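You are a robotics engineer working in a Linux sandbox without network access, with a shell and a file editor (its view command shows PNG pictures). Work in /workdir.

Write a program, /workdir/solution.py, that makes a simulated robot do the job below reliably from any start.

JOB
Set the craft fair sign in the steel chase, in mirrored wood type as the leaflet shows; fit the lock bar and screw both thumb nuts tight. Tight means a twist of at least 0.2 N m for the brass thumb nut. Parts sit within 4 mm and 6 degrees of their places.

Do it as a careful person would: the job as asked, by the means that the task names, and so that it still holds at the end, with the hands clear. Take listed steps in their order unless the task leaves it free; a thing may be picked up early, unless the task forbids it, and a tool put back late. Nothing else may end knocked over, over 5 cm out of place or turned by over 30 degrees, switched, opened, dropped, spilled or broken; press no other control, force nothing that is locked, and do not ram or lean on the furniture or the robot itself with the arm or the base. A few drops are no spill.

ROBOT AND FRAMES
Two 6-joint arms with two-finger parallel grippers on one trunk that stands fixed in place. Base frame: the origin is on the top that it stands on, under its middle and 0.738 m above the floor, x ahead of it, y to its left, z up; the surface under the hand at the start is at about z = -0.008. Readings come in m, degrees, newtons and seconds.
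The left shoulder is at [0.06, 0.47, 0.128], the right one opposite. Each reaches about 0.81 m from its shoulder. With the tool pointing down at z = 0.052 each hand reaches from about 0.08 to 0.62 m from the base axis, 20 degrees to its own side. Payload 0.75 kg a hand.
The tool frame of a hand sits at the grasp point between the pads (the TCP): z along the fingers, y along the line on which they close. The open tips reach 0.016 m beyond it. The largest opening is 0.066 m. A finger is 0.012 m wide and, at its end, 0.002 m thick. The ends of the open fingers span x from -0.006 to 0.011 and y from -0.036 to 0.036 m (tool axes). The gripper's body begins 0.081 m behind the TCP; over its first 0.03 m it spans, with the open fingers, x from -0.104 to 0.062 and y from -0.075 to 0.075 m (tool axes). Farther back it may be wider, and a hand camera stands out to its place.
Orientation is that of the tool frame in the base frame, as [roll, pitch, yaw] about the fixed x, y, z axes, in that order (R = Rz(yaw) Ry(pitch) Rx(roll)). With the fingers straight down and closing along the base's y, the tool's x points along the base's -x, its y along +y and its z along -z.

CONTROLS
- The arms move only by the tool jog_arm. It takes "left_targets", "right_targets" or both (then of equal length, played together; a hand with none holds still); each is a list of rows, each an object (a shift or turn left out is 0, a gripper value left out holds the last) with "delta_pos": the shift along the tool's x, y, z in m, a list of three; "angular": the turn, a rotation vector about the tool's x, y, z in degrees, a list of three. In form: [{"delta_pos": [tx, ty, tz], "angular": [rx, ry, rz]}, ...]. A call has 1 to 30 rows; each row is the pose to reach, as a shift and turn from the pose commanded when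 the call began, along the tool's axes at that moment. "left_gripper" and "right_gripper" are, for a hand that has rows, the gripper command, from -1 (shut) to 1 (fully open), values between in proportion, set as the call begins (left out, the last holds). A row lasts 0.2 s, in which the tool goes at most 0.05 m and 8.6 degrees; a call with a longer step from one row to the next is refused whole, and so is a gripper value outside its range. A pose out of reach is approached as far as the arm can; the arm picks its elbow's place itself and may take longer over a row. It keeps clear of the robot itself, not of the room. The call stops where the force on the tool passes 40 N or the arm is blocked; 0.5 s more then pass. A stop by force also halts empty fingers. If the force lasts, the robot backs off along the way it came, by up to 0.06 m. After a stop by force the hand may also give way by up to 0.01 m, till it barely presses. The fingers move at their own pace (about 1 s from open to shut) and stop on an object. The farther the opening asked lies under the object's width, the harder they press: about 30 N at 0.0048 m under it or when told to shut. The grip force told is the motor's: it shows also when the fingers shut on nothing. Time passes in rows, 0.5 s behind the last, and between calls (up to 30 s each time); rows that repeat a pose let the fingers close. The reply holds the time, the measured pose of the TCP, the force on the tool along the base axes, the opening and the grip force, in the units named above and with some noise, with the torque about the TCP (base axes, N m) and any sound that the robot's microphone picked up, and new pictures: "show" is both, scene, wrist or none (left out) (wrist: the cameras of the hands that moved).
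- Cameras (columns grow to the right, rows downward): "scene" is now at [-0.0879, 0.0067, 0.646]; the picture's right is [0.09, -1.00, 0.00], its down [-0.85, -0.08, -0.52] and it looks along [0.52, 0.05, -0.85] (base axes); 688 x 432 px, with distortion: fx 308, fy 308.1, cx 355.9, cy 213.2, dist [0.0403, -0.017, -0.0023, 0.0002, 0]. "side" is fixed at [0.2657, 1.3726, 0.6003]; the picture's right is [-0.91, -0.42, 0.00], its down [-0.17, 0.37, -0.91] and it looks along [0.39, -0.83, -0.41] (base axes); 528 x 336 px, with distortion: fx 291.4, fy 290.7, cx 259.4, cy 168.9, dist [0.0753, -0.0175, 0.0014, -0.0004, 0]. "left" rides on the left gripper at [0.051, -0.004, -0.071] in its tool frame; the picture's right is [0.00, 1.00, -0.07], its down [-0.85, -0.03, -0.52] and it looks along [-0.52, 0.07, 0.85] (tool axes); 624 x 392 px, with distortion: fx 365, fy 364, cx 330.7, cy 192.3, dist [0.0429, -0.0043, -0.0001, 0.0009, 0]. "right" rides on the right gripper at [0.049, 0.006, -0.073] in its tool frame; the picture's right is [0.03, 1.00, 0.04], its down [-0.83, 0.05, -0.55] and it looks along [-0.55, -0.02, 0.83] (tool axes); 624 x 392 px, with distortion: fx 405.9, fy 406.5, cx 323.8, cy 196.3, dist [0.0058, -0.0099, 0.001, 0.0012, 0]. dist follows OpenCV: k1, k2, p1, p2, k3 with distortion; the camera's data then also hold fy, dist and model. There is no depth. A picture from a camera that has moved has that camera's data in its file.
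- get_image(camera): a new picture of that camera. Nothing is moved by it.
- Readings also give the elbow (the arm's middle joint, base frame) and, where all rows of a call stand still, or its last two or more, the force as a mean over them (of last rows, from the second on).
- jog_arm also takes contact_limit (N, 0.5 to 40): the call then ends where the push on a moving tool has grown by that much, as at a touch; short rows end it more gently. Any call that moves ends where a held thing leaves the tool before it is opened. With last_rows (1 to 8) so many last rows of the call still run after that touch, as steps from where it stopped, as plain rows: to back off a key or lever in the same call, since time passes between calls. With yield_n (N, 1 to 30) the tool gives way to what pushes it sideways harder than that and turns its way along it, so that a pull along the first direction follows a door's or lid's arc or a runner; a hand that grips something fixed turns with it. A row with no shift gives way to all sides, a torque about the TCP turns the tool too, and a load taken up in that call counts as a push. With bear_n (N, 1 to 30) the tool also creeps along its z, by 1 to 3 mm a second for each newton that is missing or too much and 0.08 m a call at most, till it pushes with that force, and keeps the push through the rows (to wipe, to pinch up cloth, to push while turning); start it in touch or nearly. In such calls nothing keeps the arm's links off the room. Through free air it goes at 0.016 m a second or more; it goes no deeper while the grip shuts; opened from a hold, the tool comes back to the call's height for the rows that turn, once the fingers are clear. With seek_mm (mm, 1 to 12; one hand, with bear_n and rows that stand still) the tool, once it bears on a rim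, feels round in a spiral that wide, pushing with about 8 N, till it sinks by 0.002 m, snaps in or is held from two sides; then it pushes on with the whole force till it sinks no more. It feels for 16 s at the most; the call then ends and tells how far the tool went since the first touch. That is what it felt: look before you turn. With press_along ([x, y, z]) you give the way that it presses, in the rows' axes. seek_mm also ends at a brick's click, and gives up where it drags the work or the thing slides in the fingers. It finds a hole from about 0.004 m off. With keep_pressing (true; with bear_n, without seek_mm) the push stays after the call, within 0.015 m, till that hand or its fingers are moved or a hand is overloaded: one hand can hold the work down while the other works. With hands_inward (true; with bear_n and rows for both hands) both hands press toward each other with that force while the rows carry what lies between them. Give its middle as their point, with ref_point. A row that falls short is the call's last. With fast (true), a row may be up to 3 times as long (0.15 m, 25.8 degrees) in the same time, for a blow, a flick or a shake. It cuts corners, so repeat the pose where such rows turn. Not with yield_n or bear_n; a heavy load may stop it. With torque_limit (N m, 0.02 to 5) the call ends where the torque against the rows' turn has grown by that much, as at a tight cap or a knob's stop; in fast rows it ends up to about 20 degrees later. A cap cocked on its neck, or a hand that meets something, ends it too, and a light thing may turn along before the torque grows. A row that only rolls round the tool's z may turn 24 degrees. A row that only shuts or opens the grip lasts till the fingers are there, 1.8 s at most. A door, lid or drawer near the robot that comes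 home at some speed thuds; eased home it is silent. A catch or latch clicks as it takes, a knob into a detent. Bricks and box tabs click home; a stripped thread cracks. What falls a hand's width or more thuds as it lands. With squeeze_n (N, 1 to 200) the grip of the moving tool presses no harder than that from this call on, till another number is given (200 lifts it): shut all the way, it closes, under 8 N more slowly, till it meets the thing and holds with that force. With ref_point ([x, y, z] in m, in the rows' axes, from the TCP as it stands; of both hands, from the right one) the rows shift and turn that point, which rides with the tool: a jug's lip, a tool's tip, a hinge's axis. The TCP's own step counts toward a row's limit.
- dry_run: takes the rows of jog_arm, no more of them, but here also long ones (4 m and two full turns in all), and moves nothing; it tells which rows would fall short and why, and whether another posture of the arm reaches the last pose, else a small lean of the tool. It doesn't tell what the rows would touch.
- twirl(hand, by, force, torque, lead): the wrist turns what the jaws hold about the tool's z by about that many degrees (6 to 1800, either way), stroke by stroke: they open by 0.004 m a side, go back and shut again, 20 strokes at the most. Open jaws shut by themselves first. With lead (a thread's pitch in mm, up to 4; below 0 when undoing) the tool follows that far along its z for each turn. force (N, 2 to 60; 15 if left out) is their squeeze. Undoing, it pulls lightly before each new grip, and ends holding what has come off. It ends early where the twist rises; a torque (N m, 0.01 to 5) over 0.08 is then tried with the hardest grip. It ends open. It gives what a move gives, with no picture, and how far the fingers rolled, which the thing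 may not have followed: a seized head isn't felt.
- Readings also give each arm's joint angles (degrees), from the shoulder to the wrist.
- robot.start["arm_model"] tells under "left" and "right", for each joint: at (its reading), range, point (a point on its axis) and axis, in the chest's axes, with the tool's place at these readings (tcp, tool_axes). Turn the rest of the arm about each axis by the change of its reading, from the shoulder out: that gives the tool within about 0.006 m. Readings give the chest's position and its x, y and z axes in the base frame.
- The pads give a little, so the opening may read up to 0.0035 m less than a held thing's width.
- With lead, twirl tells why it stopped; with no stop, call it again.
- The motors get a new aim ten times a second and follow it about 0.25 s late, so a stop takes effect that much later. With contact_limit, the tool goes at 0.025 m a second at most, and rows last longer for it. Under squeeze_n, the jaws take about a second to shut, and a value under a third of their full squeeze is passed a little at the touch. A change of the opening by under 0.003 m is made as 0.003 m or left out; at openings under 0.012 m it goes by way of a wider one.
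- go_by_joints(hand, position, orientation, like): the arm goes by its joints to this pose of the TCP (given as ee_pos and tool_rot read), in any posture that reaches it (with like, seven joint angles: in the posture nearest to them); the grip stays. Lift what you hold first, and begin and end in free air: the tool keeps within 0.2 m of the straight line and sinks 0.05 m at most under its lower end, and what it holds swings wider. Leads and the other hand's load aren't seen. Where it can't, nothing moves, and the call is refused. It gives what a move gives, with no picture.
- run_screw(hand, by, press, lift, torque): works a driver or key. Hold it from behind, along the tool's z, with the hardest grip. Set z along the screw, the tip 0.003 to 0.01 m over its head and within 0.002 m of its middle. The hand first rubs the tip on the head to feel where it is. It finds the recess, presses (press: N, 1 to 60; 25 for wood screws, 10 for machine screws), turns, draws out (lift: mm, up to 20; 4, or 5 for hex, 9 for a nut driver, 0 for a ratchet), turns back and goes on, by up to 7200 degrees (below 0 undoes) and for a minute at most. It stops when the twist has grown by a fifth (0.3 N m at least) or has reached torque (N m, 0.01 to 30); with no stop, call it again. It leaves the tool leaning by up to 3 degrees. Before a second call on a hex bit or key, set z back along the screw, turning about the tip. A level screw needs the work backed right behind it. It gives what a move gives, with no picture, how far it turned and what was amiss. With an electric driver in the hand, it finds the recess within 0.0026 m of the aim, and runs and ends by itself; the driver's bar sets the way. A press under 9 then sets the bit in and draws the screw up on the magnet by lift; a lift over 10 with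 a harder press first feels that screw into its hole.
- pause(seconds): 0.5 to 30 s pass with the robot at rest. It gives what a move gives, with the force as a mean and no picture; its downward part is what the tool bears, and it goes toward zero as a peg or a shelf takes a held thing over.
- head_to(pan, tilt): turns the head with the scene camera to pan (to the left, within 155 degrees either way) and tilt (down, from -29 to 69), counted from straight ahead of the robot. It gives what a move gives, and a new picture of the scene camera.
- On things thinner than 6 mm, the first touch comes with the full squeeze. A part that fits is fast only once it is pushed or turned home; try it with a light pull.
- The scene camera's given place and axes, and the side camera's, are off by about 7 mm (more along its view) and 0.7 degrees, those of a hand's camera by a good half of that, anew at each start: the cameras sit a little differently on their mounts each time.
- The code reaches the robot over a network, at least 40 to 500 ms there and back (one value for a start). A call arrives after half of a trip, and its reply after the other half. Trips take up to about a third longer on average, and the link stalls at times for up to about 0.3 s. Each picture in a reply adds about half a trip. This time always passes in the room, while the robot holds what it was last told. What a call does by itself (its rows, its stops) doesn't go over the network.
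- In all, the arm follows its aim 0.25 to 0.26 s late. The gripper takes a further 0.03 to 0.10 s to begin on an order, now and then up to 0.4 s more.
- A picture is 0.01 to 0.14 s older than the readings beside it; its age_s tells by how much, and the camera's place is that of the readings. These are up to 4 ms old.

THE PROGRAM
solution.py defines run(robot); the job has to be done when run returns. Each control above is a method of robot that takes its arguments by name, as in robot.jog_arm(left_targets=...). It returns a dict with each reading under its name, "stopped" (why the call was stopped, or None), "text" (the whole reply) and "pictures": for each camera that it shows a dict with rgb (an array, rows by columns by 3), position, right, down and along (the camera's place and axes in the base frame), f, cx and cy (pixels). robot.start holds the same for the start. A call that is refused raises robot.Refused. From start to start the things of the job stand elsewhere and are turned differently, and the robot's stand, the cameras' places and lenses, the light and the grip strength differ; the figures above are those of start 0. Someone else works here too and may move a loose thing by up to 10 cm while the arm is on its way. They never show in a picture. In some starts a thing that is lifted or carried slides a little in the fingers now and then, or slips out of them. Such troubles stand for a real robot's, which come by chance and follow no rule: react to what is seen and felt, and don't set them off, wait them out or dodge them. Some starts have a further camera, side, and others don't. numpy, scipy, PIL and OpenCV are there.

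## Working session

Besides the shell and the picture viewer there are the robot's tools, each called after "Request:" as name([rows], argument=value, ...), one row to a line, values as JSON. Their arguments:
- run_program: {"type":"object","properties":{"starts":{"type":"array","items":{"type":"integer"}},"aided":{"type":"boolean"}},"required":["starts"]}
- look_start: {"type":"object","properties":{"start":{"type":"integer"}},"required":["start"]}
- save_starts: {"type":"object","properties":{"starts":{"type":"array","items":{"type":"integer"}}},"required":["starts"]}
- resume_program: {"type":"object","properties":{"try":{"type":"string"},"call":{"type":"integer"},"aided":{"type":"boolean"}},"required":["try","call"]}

Start 0 reads:
time: 0.0
left_ee_pos: [0.3332, 0.4718, 0.2888]
left_tool_rot: [179.8, -0.8, 179.9]
left_ft_force: [1.1, 0.2, 0.0]
left_moment: [0.0, 0.02, -0.01]
left_width: 0.066
left_grasp_force: 0.1
left_joint angles: [-0.2, -14.8, 0.0, 94.2, -0.2, 101.4, -0.4]
left_elbow: [0.0408, 0.4702, 0.4331]
right_ee_pos: [0.2881, 0.0073, 0.2152]
right_tool_rot: [-179.1, -0.5, -179.8]
right_ft_force: [-1.2, -1.7, -1.1]
right_moment: [0.07, -0.02, -0.01]
right_width: 0.066
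right_grasp_force: 0.1
right_joint angles: [64.4, 47.5, 0.0, 17.1, 0.1, 116.4, 64.2]
right_elbow: [0.1731, -0.2339, 0.287]
chest position: [-0.0001, -0.0001, 0.128]
chest axes: [[1.0, -0.0003, 0.0], [0.0003, 1.0, 0.0], [0.0, 0.0, 1.0]]
head pan, tilt: [5.3, 58.7]
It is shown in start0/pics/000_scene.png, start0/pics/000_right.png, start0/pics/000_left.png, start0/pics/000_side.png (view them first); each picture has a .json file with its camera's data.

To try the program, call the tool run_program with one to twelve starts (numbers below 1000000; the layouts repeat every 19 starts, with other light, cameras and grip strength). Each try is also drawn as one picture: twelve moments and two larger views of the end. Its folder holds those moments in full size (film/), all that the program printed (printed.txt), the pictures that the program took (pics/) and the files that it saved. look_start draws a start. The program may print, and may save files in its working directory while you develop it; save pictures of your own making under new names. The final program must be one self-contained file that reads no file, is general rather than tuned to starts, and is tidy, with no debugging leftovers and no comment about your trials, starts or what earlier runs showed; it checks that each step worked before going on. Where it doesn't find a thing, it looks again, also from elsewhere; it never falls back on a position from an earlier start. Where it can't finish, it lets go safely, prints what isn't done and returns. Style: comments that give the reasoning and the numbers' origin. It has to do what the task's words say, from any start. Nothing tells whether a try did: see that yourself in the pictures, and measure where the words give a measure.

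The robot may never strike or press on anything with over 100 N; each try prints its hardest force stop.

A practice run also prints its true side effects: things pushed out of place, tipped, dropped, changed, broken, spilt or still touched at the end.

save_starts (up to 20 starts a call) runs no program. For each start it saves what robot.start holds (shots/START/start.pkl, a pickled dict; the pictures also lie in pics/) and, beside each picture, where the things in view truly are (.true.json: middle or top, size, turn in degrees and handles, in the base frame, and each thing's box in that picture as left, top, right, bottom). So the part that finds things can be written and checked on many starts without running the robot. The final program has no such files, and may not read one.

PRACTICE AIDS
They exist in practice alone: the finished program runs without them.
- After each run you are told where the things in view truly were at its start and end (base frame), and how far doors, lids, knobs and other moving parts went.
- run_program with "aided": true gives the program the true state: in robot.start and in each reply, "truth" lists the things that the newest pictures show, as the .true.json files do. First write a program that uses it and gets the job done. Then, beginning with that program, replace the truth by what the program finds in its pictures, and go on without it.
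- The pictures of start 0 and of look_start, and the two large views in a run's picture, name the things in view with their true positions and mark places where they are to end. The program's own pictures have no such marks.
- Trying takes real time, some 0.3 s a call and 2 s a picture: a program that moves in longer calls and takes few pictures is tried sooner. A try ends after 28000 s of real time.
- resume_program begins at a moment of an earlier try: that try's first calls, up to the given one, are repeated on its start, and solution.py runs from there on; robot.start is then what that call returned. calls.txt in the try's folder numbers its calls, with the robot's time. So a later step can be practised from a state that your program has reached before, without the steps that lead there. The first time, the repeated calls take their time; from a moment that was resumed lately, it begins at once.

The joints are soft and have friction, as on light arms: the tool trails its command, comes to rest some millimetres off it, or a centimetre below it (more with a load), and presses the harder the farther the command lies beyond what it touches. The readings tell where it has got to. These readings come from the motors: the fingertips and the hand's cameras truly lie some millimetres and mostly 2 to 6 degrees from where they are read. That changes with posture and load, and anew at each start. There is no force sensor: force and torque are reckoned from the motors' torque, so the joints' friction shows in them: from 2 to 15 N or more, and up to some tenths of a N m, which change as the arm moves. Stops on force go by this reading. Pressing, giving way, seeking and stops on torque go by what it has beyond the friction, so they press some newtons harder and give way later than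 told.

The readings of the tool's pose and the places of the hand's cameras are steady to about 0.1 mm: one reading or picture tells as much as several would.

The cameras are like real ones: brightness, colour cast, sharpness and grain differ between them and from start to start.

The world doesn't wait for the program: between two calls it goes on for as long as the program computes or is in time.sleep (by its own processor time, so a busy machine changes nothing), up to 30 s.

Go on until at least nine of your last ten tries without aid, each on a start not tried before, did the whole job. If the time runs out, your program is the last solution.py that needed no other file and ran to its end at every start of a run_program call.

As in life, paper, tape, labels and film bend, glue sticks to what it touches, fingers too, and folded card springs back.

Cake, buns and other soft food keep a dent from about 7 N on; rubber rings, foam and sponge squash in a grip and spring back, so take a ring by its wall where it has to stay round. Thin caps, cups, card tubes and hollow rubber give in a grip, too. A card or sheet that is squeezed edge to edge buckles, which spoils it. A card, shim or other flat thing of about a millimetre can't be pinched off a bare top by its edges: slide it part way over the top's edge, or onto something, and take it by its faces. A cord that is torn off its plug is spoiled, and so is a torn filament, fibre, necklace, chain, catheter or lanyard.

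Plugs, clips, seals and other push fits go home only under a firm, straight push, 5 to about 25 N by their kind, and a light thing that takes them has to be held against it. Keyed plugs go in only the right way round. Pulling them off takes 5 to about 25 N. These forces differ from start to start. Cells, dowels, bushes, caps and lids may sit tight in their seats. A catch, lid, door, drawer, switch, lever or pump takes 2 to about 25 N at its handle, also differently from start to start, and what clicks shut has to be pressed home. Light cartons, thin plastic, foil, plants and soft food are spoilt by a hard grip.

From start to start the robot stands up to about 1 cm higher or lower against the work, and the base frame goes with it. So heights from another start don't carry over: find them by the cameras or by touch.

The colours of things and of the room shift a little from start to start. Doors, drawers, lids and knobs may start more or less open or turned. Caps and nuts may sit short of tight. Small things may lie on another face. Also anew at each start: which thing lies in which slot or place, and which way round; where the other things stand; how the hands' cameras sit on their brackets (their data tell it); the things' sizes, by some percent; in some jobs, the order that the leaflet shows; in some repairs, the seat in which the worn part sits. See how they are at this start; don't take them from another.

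```bash
cd /workdir && ls -laR . | head -50 && cat start0/pics/*.json | head -150
```

```text
.:
total 16
drwxr-xr-x  4 agent agent 4096 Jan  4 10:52 .
drwxr-xr-x 22 root  root  4096 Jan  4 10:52 ..
drwxr-xr-x  2 agent agent 4096 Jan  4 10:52 pics
drwxr-xr-x  3 agent agent 4096 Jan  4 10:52 start0

./pics:
total 8
drwxr-xr-x 2 agent agent 4096 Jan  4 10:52 .
drwxr-xr-x 4 agent agent 4096 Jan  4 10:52 ..

./start0:
total 12
drwxr-xr-x 3 agent agent 4096 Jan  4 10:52 .
drwxr-xr-x 4 agent agent 4096 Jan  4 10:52 ..
drwxr-xr-x 2 agent agent 4096 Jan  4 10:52 pics

./start0/pics:
total 1312
drwxr-xr-x 2 agent agent   4096 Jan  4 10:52 .
drwxr-xr-x 3 agent agent   4096 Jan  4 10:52 ..
-rw-r--r-- 1 agent agent    278 Jan  1  1970 000_left.json
-rw-r--r-- 1 agent agent 284067 Jan  1  1970 000_left.png
-rw-r--r-- 1 agent agent    273 Jan  1  1970 000_right.json
-rw-r--r-- 1 agent agent 302561 Jan  1  1970 000_right.png
-rw-r--r-- 1 agent agent    274 Jan  1  1970 000_scene.json
-rw-r--r-- 1 agent agent 440916 Jan  1  1970 000_scene.png
-rw-r--r-- 1 agent agent    278 Jan  1  1970 000_side.json
-rw-r--r-- 1 agent agent 285776 Jan  1  1970 000_side.png
{"position": [0.2824, 0.4667, 0.3598], "right": [-0.0016, 0.9971, 0.0759], "down": [0.8612, -0.0372, 0.5069], "along": [0.5083, 0.0662, -0.8587], "f": 365.0, "cx": 330.7, "cy": 192.3, "fy": 364.0, "dist": [0.0429, -0.0043, -0.0001, 0.0009, 0], "model": "radial", "age_s": 0.031}{"position": [0.2403, 0.0153, 0.29], "right": [-0.0372, 0.9974, -0.0614], "down": [0.8376, 0.0646, 0.5424], "along": [0.545, -0.0312, -0.8378], "f": 405.9, "cx": 323.8, "cy": 196.3, "fy": 406.5, "dist": [0.0058, -0.0099, 0.001, 0.0012, 0], "model": "radial", "age_s": 0.05}{"position": [-0.0879, 0.0067, 0.646], "right": [0.0924, -0.9957, 0.0], "down": [-0.8511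, -0.079, -0.5191], "along": [0.5169, 0.048, -0.8547], "f": 308.0, "cx": 355.9, "cy": 213.2, "fy": 308.1, "dist": [0.0403, -0.017, -0.0023, 0.0002, 0], "model": "radial", "age_s": 0.048}{"position": [0.2657, 1.3726, 0.6003], "right": [-0.9065, -0.4223, 0.0], "down": [-0.1716, 0.3683, -0.9137], "along": [0.3858, -0.8283, -0.4063], "f": 291.4, "cx": 259.4, "cy": 168.9, "fy": 290.7, "dist": [0.0753, -0.0175, 0.0014, -0.0004, 0], "model": "radial", "age_s": 0.096}
```

View /workdir/start0/pics/000_scene.png

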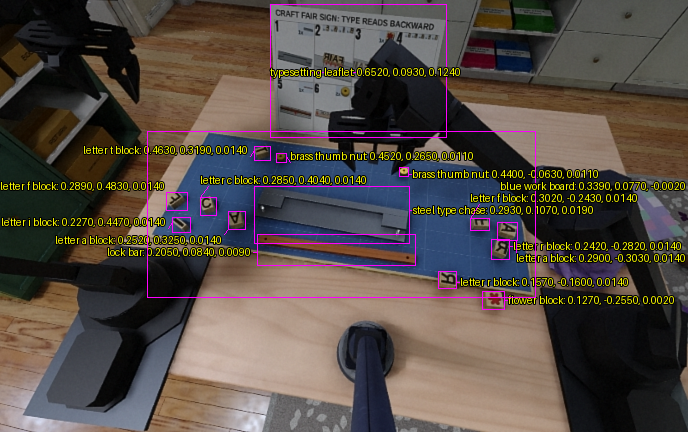

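View /workdir/start0/pics/000_right.png

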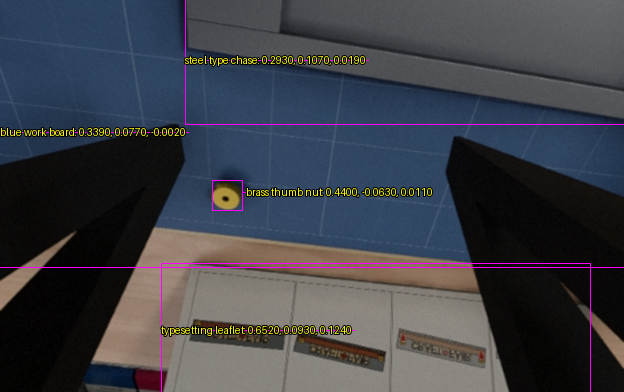

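View /workdir/start0/pics/000_left.png

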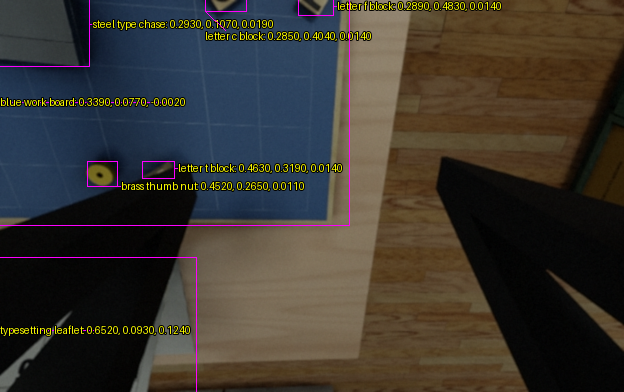

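View /workdir/start0/pics/000_side.png

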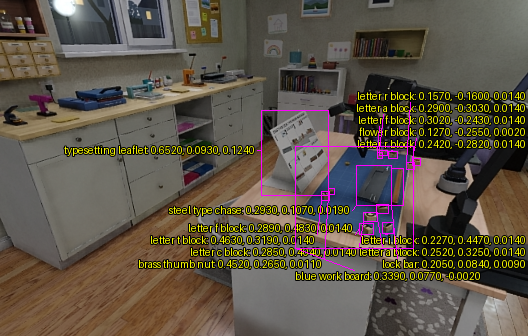

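Request:
save_starts(starts=[0,1,2,3,4,5,6,7,8,9,10,11,12,13,14,15,16,17,18,19])

```text
shots/0: start.pkl, pics/000_scene.true.json, pics/000_right.true.json, pics/000_left.true.json, pics/000_side.true.json
shots/1: start.pkl, pics/000_scene.true.json, pics/000_right.true.json, pics/000_left.true.json, pics/000_side.true.json
shots/2: start.pkl, pics/000_scene.true.json, pics/000_right.true.json, pics/000_left.true.json, pics/000_side.true.json
shots/3: start.pkl, pics/000_scene.true.json, pics/000_right.true.json, pics/000_left.true.json, pics/000_side.true.json
shots/4: start.pkl, pics/000_scene.true.json, pics/000_right.true.json, pics/000_left.true.json, pics/000_side.true.json
shots/5: start.pkl, pics/000_scene.true.json, pics/000_right.true.json, pics/000_left.true.json, pics/000_side.true.json
shots/6: start.pkl, pics/000_scene.true.json, pics/000_right.true.json, pics/000_left.true.json, pics/000_side.true.json
shots/7: start.pkl, pics/000_scene.true.json, pics/000_right.true.json, pics/000_left.true.json, pics/000_side.true.json
shots/8: start.pkl, pics/000_scene.true.json, pics/000_right.true.json, pics/000_left.true.json, pics/000_side.true.json
shots/9: start.pkl, pics/000_scene.true.json, pics/000_right.true.json, pics/000_left.true.json, pics/000_side.true.json
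shots/10: start.pkl, pics/000_scene.true.json, pics/000_right.true.json, pics/000_left.true.json, pics/000_side.true.json
shots/11: start.pkl, pics/000_scene.true.json, pics/000_right.true.json, pics/000_left.true.json, pics/000_side.true.json
shots/12: start.pkl, pics/000_scene.true.json, pics/000_right.true.json, pics/000_left.true.json, pics/000_side.true.json
shots/13: start.pkl, pics/000_scene.true.json, pics/000_right.true.json, pics/000_left.true.json, pics/000_side.true.json
shots/14: start.pkl, pics/000_scene.true.json, pics/000_right.true.json, pics/000_left.true.json, pics/000_side.true.json
shots/15: start.pkl, pics/000_scene.true.json, pics/000_right.true.json, pics/000_left.true.json, pics/000_side.true.json
shots/16: start.pkl, pics/000_scene.true.json, pics/000_right.true.json, pics/000_left.true.json, pics/000_side.true.json
shots/17: start.pkl, pics/000_scene.true.json, pics/000_right.true.json, pics/000_left.true.json, pics/000_side.true.json
shots/18: start.pkl, pics/000_scene.true.json, pics/000_right.true.json, pics/000_left.true.json, pics/000_side.true.json
shots/19: start.pkl, pics/000_scene.true.json, pics/000_right.true.json, pics/000_left.true.json, pics/000_side.true.json
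```

```bash
cd /workdir && nproc && free -g && python3 -V && python3 -c "import cv2, numpy, scipy; print(cv2.__version__, numpy.__version__, scipy.__version__)"; pip list 2>/dev/null | head -80; fc-list | head -20
```

```text
2
               total        used        free      shared  buff/cache   available
Mem:               3           0           3           0           0           3
Swap:              0           0           0
Python 3.13.15
4.12.0 2.3.5 1.16.1bash: fc-list: command not found
```

```bash
cd /workdir && ls shots/0 shots/0/pics && cat shots/0/pics/000_scene.true.json && python3 -c "
import pickle
d=pickle.load(open('shots/0/start.pkl','rb'))
for k,v in d.items():
    if k=='pictures':
        for c,p in v.items():
            print(c,{a:(b.shape if a=='rgb' else b) for a,b in p.items()})
    else: print(k,v)
"; python3 -m pip list 2>/dev/null; python3 -c "
import pkgutil
print([m.name for m in pkgutil.iter_modules() if 'site-packages' in str(m.module_finder)])"
```

```text
shots/0:
pics
start.pkl

shots/0/pics:
000_left.json
000_left.png
000_left.true.json
000_right.json
000_right.png
000_right.true.json
000_scene.json
000_scene.png
000_scene.true.json
000_side.json
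000_side.png
000_side.true.json
{"time_s": 0.0, "things": [{"name": "steel type chase", "centre": [0.293, 0.107, 0.019], "size": [0.359, 0.079, 0.031], "yaw": -95.0, "tilt": 0, "foot_top_z": [0.004, 0.034], "box": [254, 186, 409, 243]}, {"name": "letter r block", "centre": [0.242, -0.282, 0.014], "size": [0.026, 0.034, 0.022], "yaw": -111.0, "tilt": 0, "foot_top_z": [0.004, 0.025], "box": [491, 239, 509, 259]}, {"name": "letter i block", "centre": [0.227, 0.447, 0.014], "size": [0.013, 0.034, 0.022], "yaw": 150.0, "tilt": 0, "foot_top_z": [0.004, 0.025], "box": [172, 217, 190, 232]}, {"name": "letter a block", "centre": [0.252, 0.325, 0.014], "size": [0.028, 0.034, 0.022], "yaw": 113.0, "tilt": 0, "foot_top_z": [0.004, 0.025], "box": [228, 211, 245, 229]}, {"name": "letter f block", "centre": [0.289, 0.483, 0.014], "size": [0.021, 0.034, 0.022], "yaw": -124.0, "tilt": 0, "foot_top_z": [0.004, 0.025], "box": [166, 192, 187, 210]}, {"name": "flower block", "centre": [0.127, -0.255, 0.002], "size": [0.031, 0.034, 0.022], "yaw": -179.0, "tilt": 0, "foot_top_z": [-0.008, 0.013], "box": [482, 291, 504, 309]}, {"name": "letter t block", "centre": [0.463, 0.319, 0.014], "size": [0.022, 0.034, 0.022], "yaw": -149.0, "tilt": 0, "foot_top_z": [0.004, 0.025], "box": [254, 146, 270, 160]}, {"name": "letter f block", "centre": [0.302, -0.243, 0.014], "size": [0.021, 0.034, 0.022], "yaw": 4.0, "tilt": 0, "foot_top_z": [0.004, 0.025], "box": [470, 218, 489, 230]}, {"name": "letter a block", "centre": [0.29, -0.303, 0.014], "size": [0.028, 0.034, 0.022], "yaw": 163.0, "tilt": 0, "foot_top_z": [0.004, 0.025], "box": [497, 222, 517, 240]}, {"name": "letter r block", "centre": [0.157, -0.16, 0.014], "size": [0.026, 0.034, 0.022], "yaw": 175.0, "tilt": 0, "foot_top_z": [0.004, 0.025], "box":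 [438, 271, 456, 288]}, {"name": "letter c block", "centre": [0.285, 0.404, 0.014], "size": [0.024, 0.034, 0.022], "yaw": 121.0, "tilt": 0, "foot_top_z": [0.004, 0.025], "box": [200, 197, 216, 215]}, {"name": "lock bar", "centre": [0.205, 0.084, 0.009], "size": [0.356, 0.021, 0.011], "yaw": 88.0, "tilt": 0, "foot_top_z": [0.004, 0.015], "box": [257, 234, 415, 265]}, {"name": "brass thumb nut", "centre": [0.452, 0.265, 0.011], "size": [0.024, 0.023, 0.015], "yaw": -48.0, "tilt": 0, "foot_top_z": [0.004, 0.019], "box": [276, 153, 286, 162]}, {"name": "brass thumb nut", "centre": [0.44, -0.063, 0.011], "size": [0.024, 0.023, 0.015], "yaw": 66.0, "tilt": 0, "foot_top_z": [0.004, 0.019], "box": [399, 167, 408, 176]}, {"name": "blue work board", "centre": [0.339, 0.077, -0.002], "size": [0.86, 0.34, 0.012], "yaw": -93.0, "tilt": 0, "foot_top_z": [-0.008, 0.004], "box": [147, 131, 535, 297]}, {"name": "typesetting leaflet", "centre": [0.652, 0.093, 0.124], "size": [0.42, 0.193, 0.265], "yaw": -93.0, "tilt": 0, "foot_top_z": [-0.008, 0.257], "box": [270, 4, 446, 137]}]}stopped None
text time: 0.0
left_ee_pos: [0.3332, 0.4718, 0.2888]
left_tool_rot: [179.8, -0.8, 179.9]
left_ft_force: [1.1, 0.2, 0.0]
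left_moment: [0.0, 0.02, -0.01]
left_width: 0.066
left_grasp_force: 0.1
left_joint angles: [-0.2, -14.8, 0.0, 94.2, -0.2, 101.4, -0.4]
left_elbow: [0.0408, 0.4702, 0.4331]
right_ee_pos: [0.2881, 0.0073, 0.2152]
right_tool_rot: [-179.1, -0.5, -179.8]
right_ft_force: [-1.2, -1.7, -1.1]
right_moment: [0.07, -0.02, -0.01]
right_width: 0.066
right_grasp_force: 0.1
right_joint angles: [64.4, 47.5, 0.0, 17.1, 0.1, 116.4, 64.2]
right_elbow: [0.1731, -0.2339, 0.287]
chest position: [-0.0001, -0.0001, 0.128]
chest axes: [[1.0, -0.0003, 0.0], [0.0003, 1.0, 0.0], [0.0, 0.0, 1.0]]
head pan, tilt: [5.3, 58.7]
time 0.0
left_ee_pos [0.3332, 0.4718, 0.2888]
left_tool_rot [179.8, -0.8, 179.9]
left_ft_force [1.1, 0.2, 0.0]
left_moment [0.0, 0.02, -0.01]
left_width 0.066
left_grasp_force 0.1
left_joint angles [-0.2, -14.8, 0.0, 94.2, -0.2, 101.4, -0.4]
left_elbow [0.0408, 0.4702, 0.4331]
right_ee_pos [0.2881, 0.0073, 0.2152]
right_tool_rot [-179.1, -0.5, -179.8]
right_ft_force [-1.2, -1.7, -1.1]
right_moment [0.07, -0.02, -0.01]
right_width 0.066
right_grasp_force 0.1
right_joint angles [64.4, 47.5, 0.0, 17.1, 0.1, 116.4, 64.2]
right_elbow [0.1731, -0.2339, 0.287]
chest position [-0.0001, -0.0001, 0.128]
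chest axes [[1.0, -0.0003, 0.0], [0.0003, 1.0, 0.0], [0.0, 0.0, 1.0]]
head pan, tilt [5.3, 58.7]
scene {'position': array([-0.0879,  0.0067,  0.646 ]), 'right': array([ 0.0924, -0.9957,  0.    ]), 'down': array([-0.8511, -0.079 , -0.5191]), 'along': array([ 0.5169,  0.048 , -0.8547]), 'f': 308.0, 'cx': 355.9, 'cy': 213.2, 'fy': 308.1, 'dist': array([ 0.0403, -0.017 , -0.0023,  0.0002,  0.    ]), 'model': 'radial', 'age_s': 0.048, 'rgb': (432, 688, 3)}
right {'position': array([0.2403, 0.0153, 0.29  ]), 'right': array([-0.0372,  0.9974, -0.0614]), 'down': array([0.8376, 0.0646, 0.5424]), 'along': array([ 0.545 , -0.0312, -0.8378]), 'f': 405.9, 'cx': 323.8, 'cy': 196.3, 'fy': 406.5, 'dist': array([ 0.0058, -0.0099,  0.001 ,  0.0012,  0.    ]), 'model': 'radial', 'age_s': 0.05, 'rgb': (392, 624, 3)}
left {'position': array([0.2824, 0.4667, 0.3598]), 'right': array([-0.0016,  0.9971,  0.0759]), 'down': array([ 0.8612, -0.0372,  0.5069]), 'along': array([ 0.5083,  0.0662, -0.8587]), 'f': 365.0, 'cx': 330.7, 'cy': 192.3, 'fy': 364.0, 'dist': array([ 0.0429, -0.0043, -0.0001,  0.0009,  0.    ]), 'model': 'radial', 'age_s': 0.031, 'rgb': (392, 624, 3)}
side {'position': array([0.2657, 1.3726, 0.6003]), 'right': array([-0.9065, -0.4223,  0.    ]), 'down': array([-0.1716,  0.3683, -0.9137]), 'along': array([ 0.3858, -0.8283, -0.4063]), 'f': 291.4, 'cx': 259.4, 'cy': 168.9, 'fy': 290.7, 'dist': array([ 0.0753, -0.0175,  0.0014, -0.0004,  0.    ]), 'model': 'radial', 'age_s': 0.096, 'rgb': (336, 528, 3)}
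arm_model {'left': {'at': [-0.24, -14.82, 0.0, 94.23, -0.17, 101.4, -0.38], 'range': [[-175.0, 175.0], [-104.0, 70.0], [0.0, 0.0], [2.0, 178.0], [-175.0, 175.0], [-105.0, 126.0], [-175.0, 175.0]], 'point': [[0.06, 0.47, -0.048], [0.06, 0.47, 0.0], [0.06, 0.47, 0.0], [0.0408, 0.4699, 0.3053], [0.2374, 0.4708, 0.342], [0.3357, 0.4712, 0.3604], [0.3342, 0.4715, 0.2557]], 'axis': [[0.0, 0.0, -1.0], [-0.0043, 1.0, 0.0], [0.0, 0.0, 0.0], [-0.0043, 1.0, 0.0], [-0.983, -0.0042, -0.1838], [-0.0048, 1.0, 0.003], [0.0141, -0.0029, 0.9999]], 'slides': [False, False, False, False, False, False, False], 'tcp': [0.333, 0.4718, 0.1607], 'tool_axes': [[-0.9999, 0.001, 0.0133], [0.0011, 1.0, 0.0029], [-0.0133, 0.0029, -0.9999]]}, 'right': {'at': [64.44, 47.54, 0.0, 17.13, 0.1, 116.42, 64.19], 'range': [[-175.0, 175.0], [-104.0, 70.0], [0.0, 0.0], [2.0, 178.0], [-175.0, 175.0], [-105.0, 126.0], [-175.0, 175.0]], 'point': [[0.06, -0.47, -0.048], [0.06, -0.47, 0.0], [0.06, -0.47, 0.0], [0.1728, -0.2341, 0.1586], [0.2508, -0.071, 0.2442], [0.2898, 0.0106, 0.287], [0.2888, 0.0088, 0.1822]], 'axis': [[0.0, 0.0, 1.0], [-0.9021, 0.4315, 0.0], [0.0, 0.0, 0.0], [-0.9021, 0.4315, 0.0], [0.39, 0.8154, 0.4278], [-0.9024, 0.4308, 0.0015], [-0.0096, -0.0166, -0.9998]], 'slides': [False, False, False, False, False, False, False], 'tcp': [0.288, 0.0072, 0.0872], 'tool_axes': [[-1.0, -0.0041, 0.0089], [-0.0043, 0.9999, -0.0165], [-0.0088, -0.0166, -0.9998]]}}
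['OpenGL', 'PIL', 'absl', 'etils', 'fsspec', 'glfw', 'importlib_resources', 'mujoco', 'numpy', 'scipy', 'typing_extensions', 'zipp']
```

```bash
cd /workdir && mkdir -p v && python3 -c "
import pickle, numpy as np, cv2
ims=[]
for s in range(20):
    d=pickle.load(open(f'shots/{s}/start.pkl','rb'))
    im=d['pictures']['scene']['rgb'].copy()
    print(s, im.shape, list(d['pictures']), d['head pan, tilt'], d['left_ee_pos'], d['right_ee_pos'], [p['rgb'].shape for p in d['pictures'].values()])
    im=cv2.resize(im,(688,432))
    cv2.putText(im,str(s),(10,30),0,1,(255,255,0),2)
    ims.append(im)
for k in range(0,20,6):
    g=ims[k:k+6]
    while len(g)<6: g.append(g[0]*0)
    cv2.imwrite(f'v/sc{k}.png',np.vstack([np.hstack(g[i:i+2]) for i in (0,2,4)])[:,:,::-1])
"
```

```text
0 (432, 688, 3) ['scene', 'right', 'left', 'side'] [5.3, 58.7] [0.3332, 0.4718, 0.2888] [0.2881, 0.0073, 0.2152] [(432, 688, 3), (392, 624, 3), (392, 624, 3), (336, 528, 3)]
1 (432, 688, 3) ['scene', 'right', 'left', 'side'] [10.3, 59.0] [0.3198, 0.401, 0.3451] [0.3949, -0.471, 0.2025] [(432, 688, 3), (392, 624, 3), (392, 624, 3), (336, 528, 3)]Traceback (most recent call last):
  File "<string>", line 7, in <module>
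    print(s, im.shape, list(d['pictures']), d['head pan, tilt'], d['left_ee_pos'], d['right_ee_pos'], [p['rgb'].shape for p in d['pictures'].values()])
                                            ~^^^^^^^^^^^^^^^^^^
KeyError: 'head pan, tilt'
```

```bash
cd /workdir && mkdir -p v && python3 -c "
import pickle, numpy as np, cv2
ims=[]
for s in range(20):
    d=pickle.load(open(f'shots/{s}/start.pkl','rb'))
    im=d['pictures']['scene']['rgb'].copy()
    p=d['pictures']['scene']
    print(s, list(d['pictures']), d.get('head pan, tilt'), d['left_ee_pos'], d['right_ee_pos'], d['left_tool_rot'],d['right_tool_rot'], p['position'],p['along'],p['f'], [p['rgb'].shape[:2] for p in d['pictures'].values()][:2])
    im=cv2.resize(im,(688,432))
    cv2.putText(im,str(s),(10,30),0,1,(255,255,0),2)
    ims.append(im)
for k in range(0,20,6):
    g=ims[k:k+6]
    while len(g)<6: g.append(g[0]*0)
    cv2.imwrite(f'v/sc{k}.png',np.vstack([np.hstack(g[i:i+2]) for i in (0,2,4)])[:,:,::-1])
print(pickle.load(open(f'shots/2/start.pkl','rb'))['text'])
"
```

```text
0 ['scene', 'right', 'left', 'side'] [5.3, 58.7] [0.3332, 0.4718, 0.2888] [0.2881, 0.0073, 0.2152] [179.8, -0.8, 179.9] [-179.1, -0.5, -179.8] [-0.0879  0.0067  0.646 ] [ 0.5169  0.048  -0.8547] 308.0 [(432, 688), (392, 624)]
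1 ['scene', 'right', 'left', 'side'] [10.3, 59.0] [0.3198, 0.401, 0.3451] [0.3949, -0.471, 0.2025] [179.7, -0.7, 180.0] [-179.9, -0.9, -180.0] [-0.0893  0.0128  0.6457] [ 0.5061  0.0918 -0.8576] 346.0 [(432, 688), (392, 624)]
2 ['scene', 'right', 'left', 'side'] None [0.3899, 0.2858, 0.2247] [0.3486, -0.0569, 0.2238] [179.5, -0.8, 179.8] [-179.3, -0.5, -179.8] [-0.3291 -1.5011  1.2859] [ 0.444   0.7206 -0.5326] 578.8 [(432, 688), (392, 624)]
3 ['scene', 'right', 'left', 'side'] None [0.2778, 0.0768, 0.2719] [0.3082, -0.1715, 0.2554] [179.1, -0.5, 179.6] [-179.4, -0.4, -179.8] [0.2419 1.6256 0.8799] [ 0.3646 -0.7884 -0.4955] 457.8 [(432, 688), (392, 624)]
4 ['scene', 'right', 'left', 'side'] None [0.3077, 0.1737, 0.2479] [0.2681, -0.106, 0.2162] [179.3, -0.5, 179.8] [-179.3, -0.5, -179.8] [-0.1607  1.4637  0.6593] [ 0.5465 -0.7472 -0.3781] 497.7 [(432, 688), (392, 624)]
5 ['scene', 'right', 'left', 'side'] None [0.3202, 0.4434, 0.3304] [0.395, -0.4693, 0.2033] [179.8, -0.7, -180.0] [179.9, -0.8, -179.7] [-0.126   1.449   0.6745] [ 0.5206 -0.7612 -0.3866] 472.2 [(432, 688), (392, 624)]
6 ['scene', 'right', 'left', 'side'] None [0.3405, 0.0897, 0.2233] [0.3136, -0.1611, 0.2241] [179.2, -0.5, 179.7] [-179.3, -0.6, -179.8] [-0.499   1.6843  1.0118] [ 0.5698 -0.6855 -0.4532] 578.8 [(432, 688), (392, 624)]
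7 ['scene', 'right', 'left', 'side'] None [0.3406, 0.089, 0.218] [0.3197, -0.1461, 0.2189] [179.2, -0.6, 179.7] [-179.4, -0.7, -179.7] [ 0.1481 -1.2097  0.5618] [ 0.3895  0.8437 -0.3695] 556.0 [(432, 688), (392, 624)]
8 ['scene', 'right', 'left', 'side'] None [0.3603, 0.2107, 0.221] [0.3498, -0.0498, 0.2197] [179.4, -0.6, 179.7] [-179.3, -0.6, -179.8] [ 1.2936 -1.0083  1.2074] [-0.1943  0.744  -0.6393] 413.6 [(432, 688), (392, 624)]
9 ['scene', 'right', 'left', 'side'] None [0.367, 0.1969, 0.2216] [0.3414, -0.088, 0.2207] [179.5, -0.8, 179.8] [-179.2, -0.5, -179.9] [-0.2703  1.5557  1.3703] [ 0.4581 -0.6438 -0.6129] 596.4 [(432, 688), (392, 624)]
10 ['scene', 'right', 'left', 'side'] None [0.3311, 0.1204, 0.2205] [0.3123, -0.1626, 0.222] [179.2, -0.6, 179.7] [-179.3, -0.6, -179.7] [-0.2697 -1.6805  0.7487] [ 0.4577  0.8314 -0.3151] 602.3 [(432, 688), (392, 624)]
11 ['scene', 'right', 'left', 'side'] None [0.2815, 0.0634, 0.2652] [0.3088, -0.17, 0.2778] [179.1, -0.4, 179.7] [-179.3, -0.6, -179.7] [ 1.0386 -1.311   1.1201] [-0.0556  0.7883 -0.6127] 407.2 [(432, 688), (392, 624)]
12 ['scene', 'right', 'left', 'side'] None [0.3359, 0.1076, 0.267] [0.3108, -0.1674, 0.2437] [179.2, -0.5, 179.7] [-179.3, -0.5, -179.7] [-0.0679 -1.0813  0.534 ] [ 0.4397  0.8245 -0.3561] 498.4 [(432, 688), (392, 624)]
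13 ['scene', 'right', 'left', 'side'] [15.2, 60.4] [0.3177, 0.1533, 0.2231] [0.3405, -0.0916, 0.2219] [179.2, -0.6, 179.7] [-179.2, -0.6, -179.7] [-0.0922  0.0183  0.644 ] [ 0.4761  0.1293 -0.8698] 350.6 [(432, 688), (392, 624)]
14 ['scene', 'right', 'left', 'side'] None [0.2994, 0.2926, 0.3075] [0.3954, -0.4701, 0.2033] [179.5, -0.5, -180.0] [-180.0, -0.7, -179.8] [-0.0996  1.1534  0.6498] [ 0.5362 -0.6733 -0.5092] 356.6 [(432, 688), (392, 624)]
15 ['scene', 'right', 'left', 'side'] None [0.3194, 0.4818, 0.2631] [0.3952, -0.4696, 0.2033] [179.9, -0.7, 180.0] [-179.9, -0.7, -179.8] [-0.1565  1.5118  0.6567] [ 0.5793 -0.7072 -0.4053] 494.5 [(432, 688), (392, 624)]
16 ['scene', 'right', 'left', 'side'] None [0.2683, 0.1065, 0.284] [0.3342, -0.1111, 0.2237] [179.1, -0.5, 179.7] [-179.2, -0.6, -179.8] [0.0046 1.279  0.5664] [ 0.5143 -0.7611 -0.3952] 402.9 [(432, 688), (392, 624)]
17 ['scene', 'right', 'left', 'side'] None [0.3313, 0.1194, 0.2455] [0.3351, -0.1089, 0.2162] [179.2, -0.6, 179.6] [-179.3, -0.7, -179.7] [0.0446 1.5979 0.7557] [ 0.4447 -0.7894 -0.4232] 467.0 [(432, 688), (392, 624)]
18 ['scene', 'right', 'left', 'side'] None [0.3585, 0.2132, 0.2213] [0.3506, -0.0392, 0.219] [179.4, -0.5, 179.8] [-179.1, -0.7, -179.7] [-0.1937 -1.1573  0.923 ] [ 0.449   0.7499 -0.4858] 573.1 [(432, 688), (392, 624)]
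19 ['scene', 'right', 'left', 'side'] None [0.2863, 0.3507, 0.3486] [0.3947, -0.4694, 0.2026] [179.6, -0.6, 180.0] [179.9, -0.9, 179.9] [0.0739 1.182  0.6911] [ 0.505  -0.6987 -0.5067] 451.7 [(432, 688), (392, 624)]
time: 0.0
left_ee_pos: [0.3899, 0.2858, 0.2247]
left_tool_rot: [179.5, -0.8, 179.8]
left_ft_force: [-0.1, -0.5, -1.1]
left_moment: [-0.01, -0.01, 0.01]
left_width: 0.066
left_grasp_force: 0.0
left_joint angles: [29.2, 4.2, 0.0, 85.5, 0.0, 91.2, 29.0]
left_elbow: [0.1309, 0.43, 0.4229]
right_ee_pos: [0.3486, -0.0569, 0.2238]
right_tool_rot: [-179.3, -0.5, -179.8]
right_ft_force: [0.0, -1.7, -0.4]
right_moment: [0.02, -0.02, 0.0]
right_width: 0.066
right_grasp_force: 0.0
right_joint angles: [55.1, 34.3, 0.0, 40.0, 0.1, 106.6, 54.8]
right_elbow: [0.185, -0.291, 0.3419]
chest position: [0.0001, -0.0001, 0.1281]
chest axes: [[1.0, 0.0, 0.0], [0.0, 1.0, 0.0], [0.0, 0.0, 1.0]]
```

View /workdir/v/sc0.png

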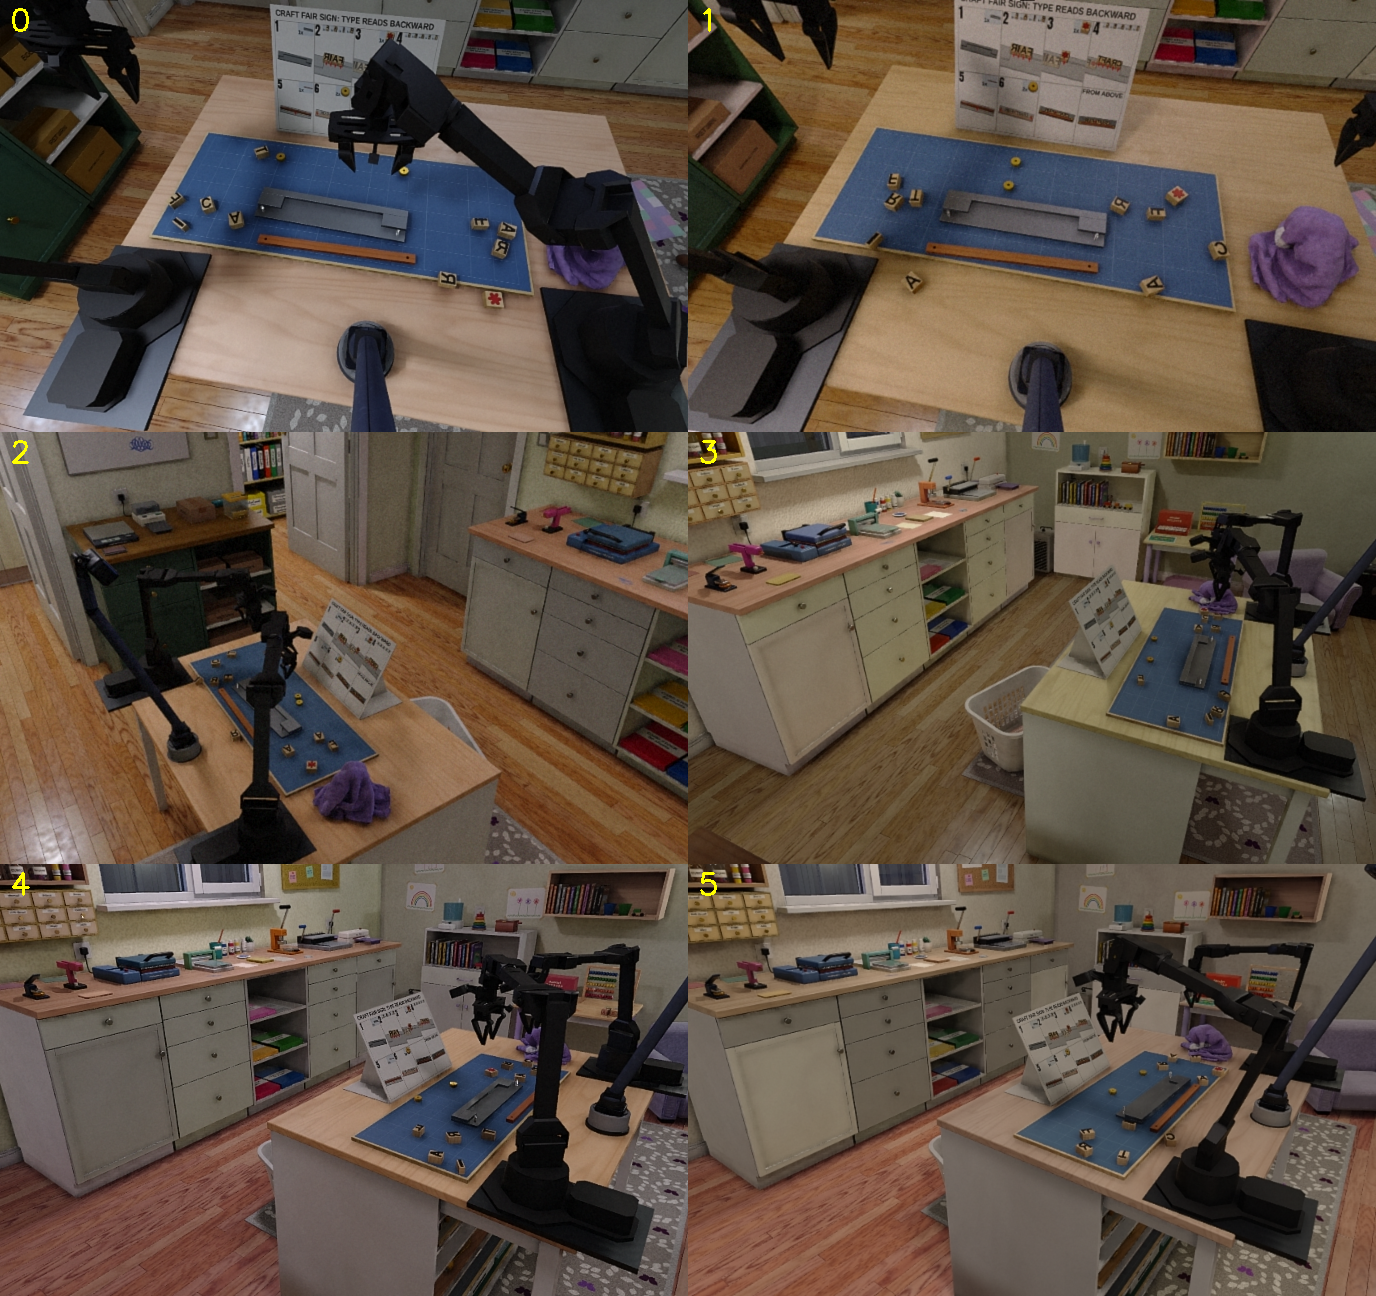

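View /workdir/v/sc6.png

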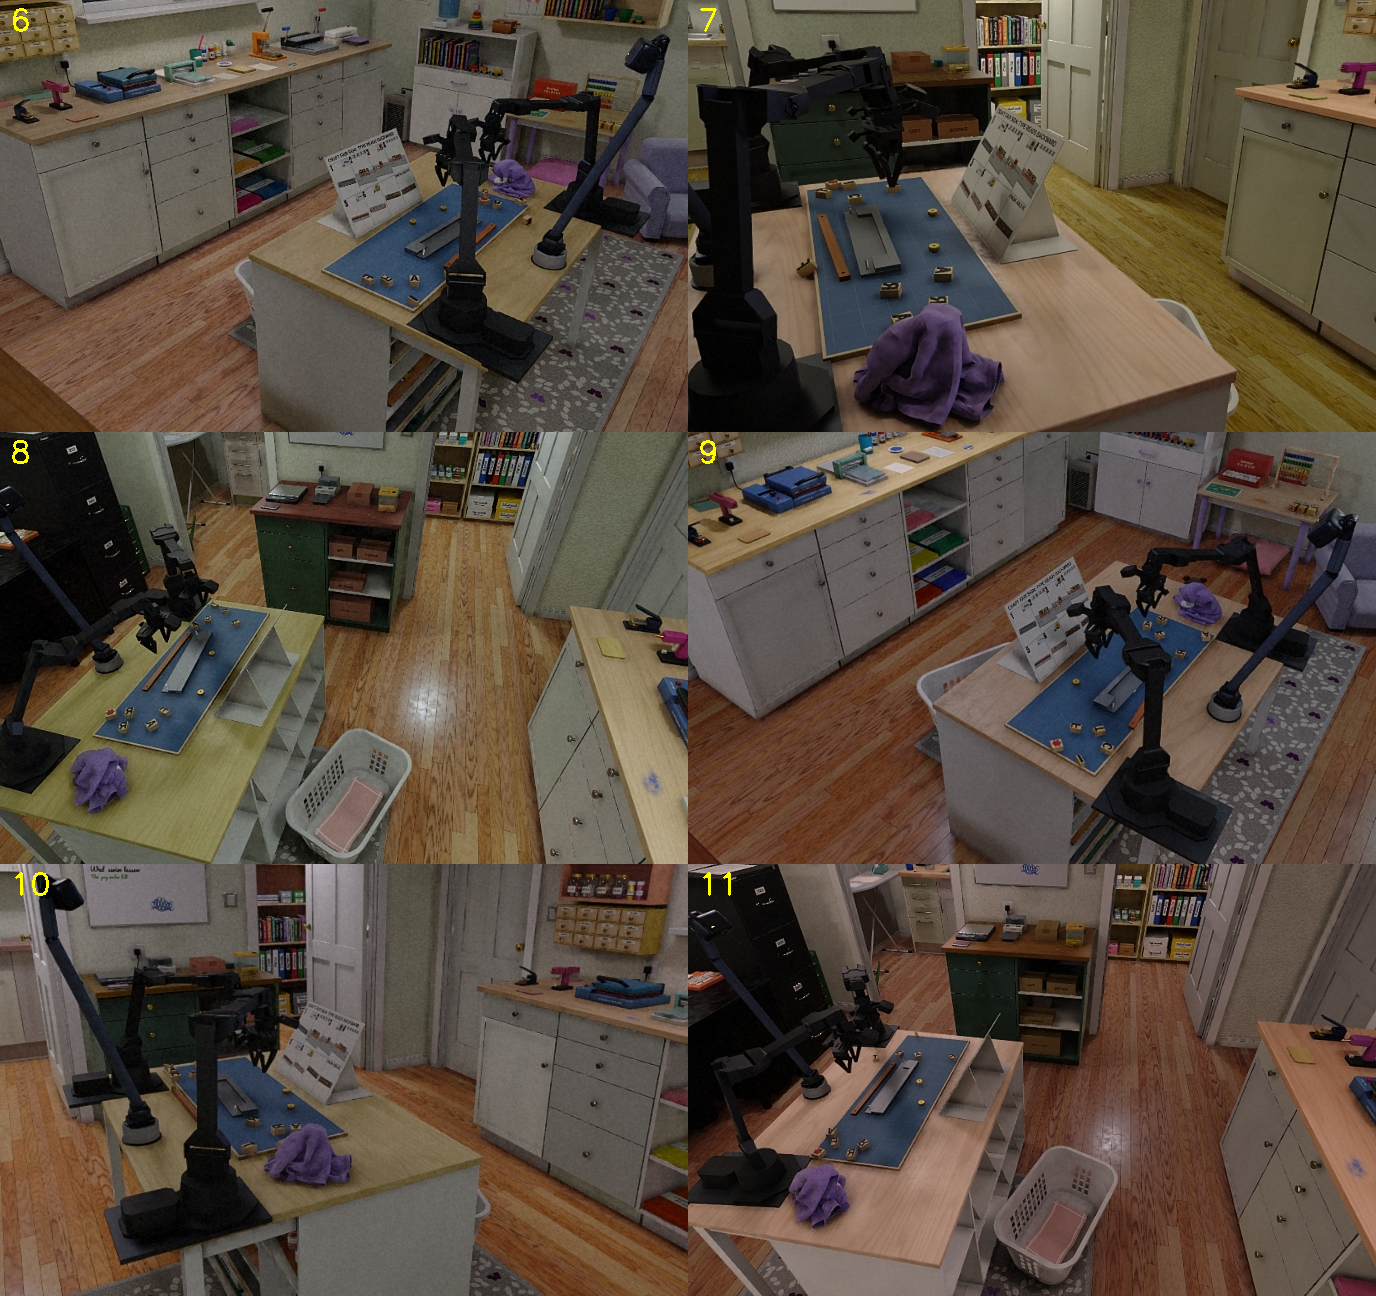

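View /workdir/v/sc12.png

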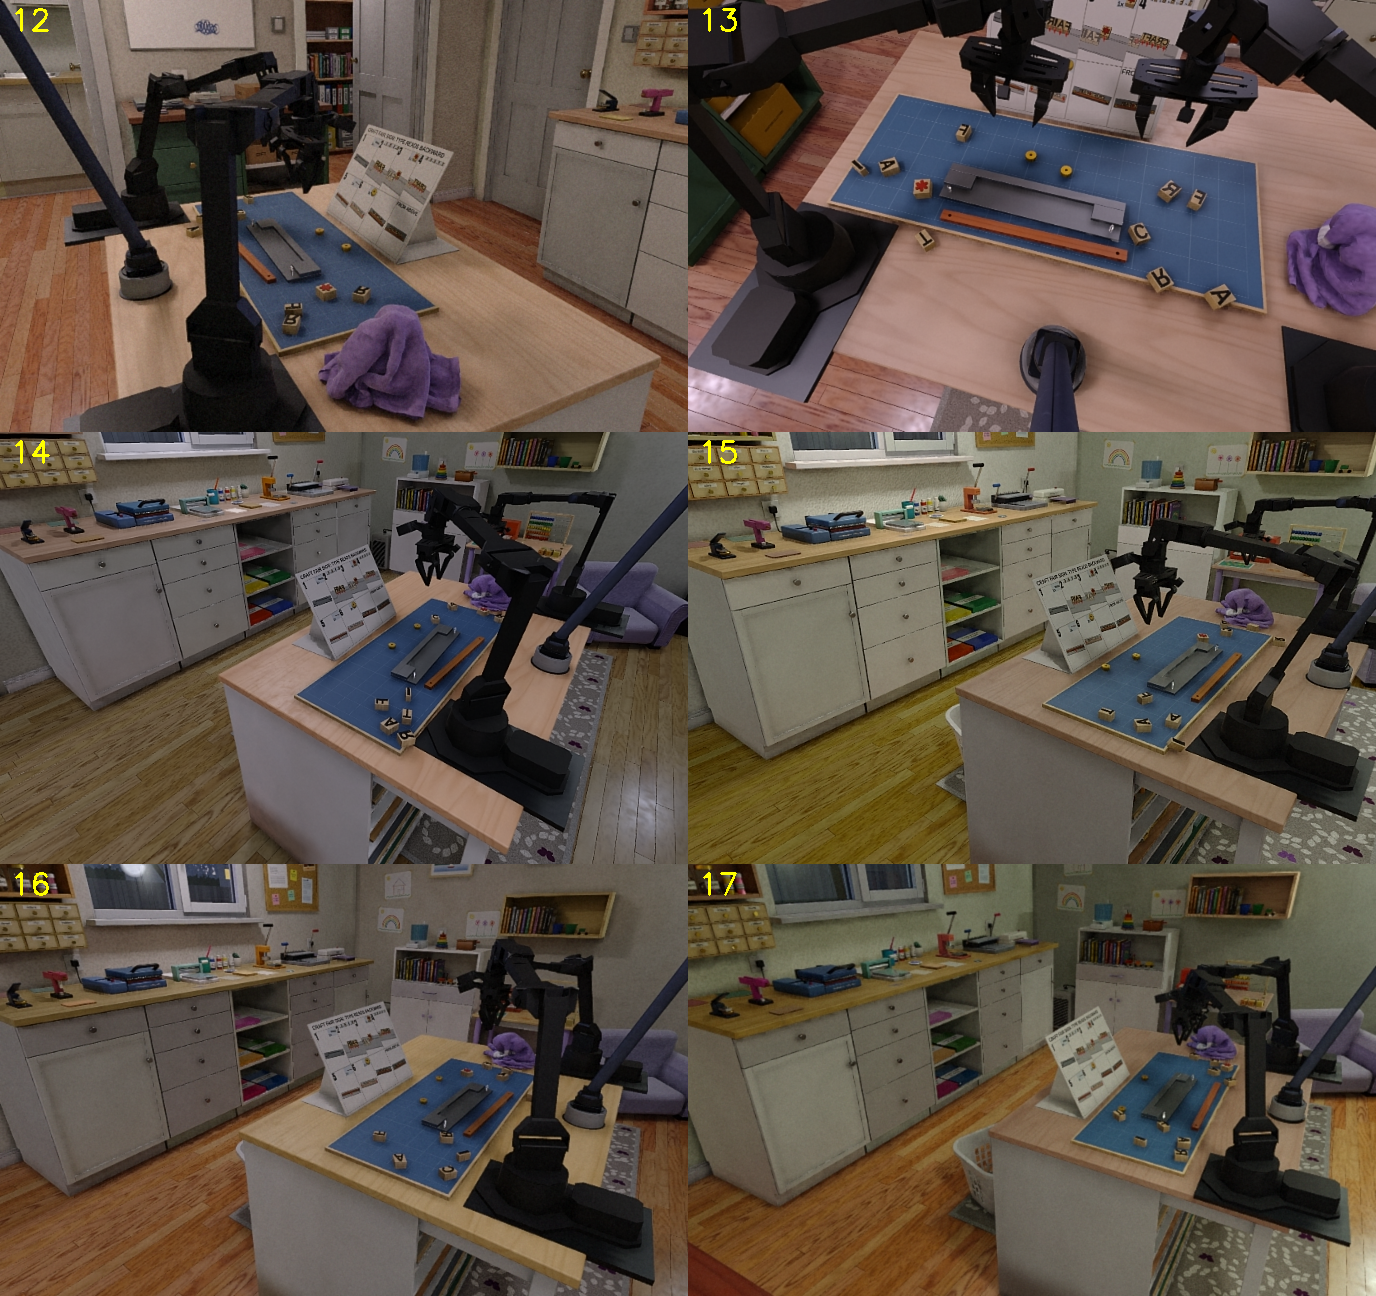

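```bash
cd /workdir && cat > lay.py <<'E'
import json, glob, numpy as np, cv2
def things(s):
    out=[]
    for f in glob.glob(f'shots/{s}/pics/*.true.json'):
        for t in json.load(open(f))['things']:
            if not any(t['name']==o['name'] and t.get('centre')==o.get('centre') for o in out): out.append(t)
    return out
if __name__=='__main__':
    ims=[]
    for s in range(20):
        T=things(s)
        im=np.full((330,600,3),255,np.uint8)
        def P(x,y): return (int(300-y*450),int(325-x*450+10))
        line=f'{s} n={len(T)} '
        for t in T:
            if 'centre' not in t: print(t); continue
            c=t['centre'];a=np.radians(t['yaw']);sx,sy=t['size'][:2]
            pts=[P(c[0]+np.cos(a)*i*sx/2-np.sin(a)*j*sy/2,c[1]+np.sin(a)*i*sx/2+np.cos(a)*j*sy/2) for i,j in((1,1),(1,-1),(-1,-1),(-1,1))]
            cv2.polylines(im,[np.array(pts)],True,(0,0,255) if t.get('tilt',0)>2 else (0,0,0),1)
            if 'block' in t['name']: cv2.putText(im,t['name'].split()[1][0].upper() if 'letter' in t['name'] else '*',(P(*c[:2])[0]-4,P(*c[:2])[1]+4),0,.35,(255,0,0))
            if t['name'] in('steel type chase','lock bar') : line+=f"{t['name'][:4]} {c} {t['size']} {t['yaw']} {t['foot_top_z']}| "
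            if t['name']=='flower block': line+=f"fl {t['size']} "
            if t.get('tilt',0)>0: line+=f"\n     TILT {t['name']} {t['tilt']} {c} {t['size']} {t['foot_top_z']} "
        for y in(.47,-.47): cv2.circle(im,P(.06,y),int(.06*450),(0,150,0))
        cv2.putText(im,str(s),(10,30),0,1,(255,0,0),2)
        print(line)
        ims.append(im)
    cv2.imwrite('v/lay.png',np.vstack([np.hstack(ims[i:i+3]) for i in range(0,18,3)]+[np.hstack(ims[18:20]+[ims[0]*0])]))
    print(set(t['name'] for s in range(20) for t in things(s)))
E
python3 lay.py
```

```text
0 n=16 stee [0.293, 0.107, 0.019] [0.359, 0.079, 0.031] -95.0 [0.004, 0.034]| fl [0.031, 0.034, 0.022] lock [0.205, 0.084, 0.009] [0.356, 0.021, 0.011] 88.0 [0.004, 0.015]| Traceback (most recent call last):
  File "/workdir/lay.py", line 17, in <module>
    c=t['centre'];a=np.radians(t['yaw']);sx,sy=t['size'][:2]
                               ~^^^^^^^
KeyError: 'yaw'
```

View /workdir/v/lay.png

```text
The path /workdir/v/lay.png does not exist. Please provide a valid path.
```

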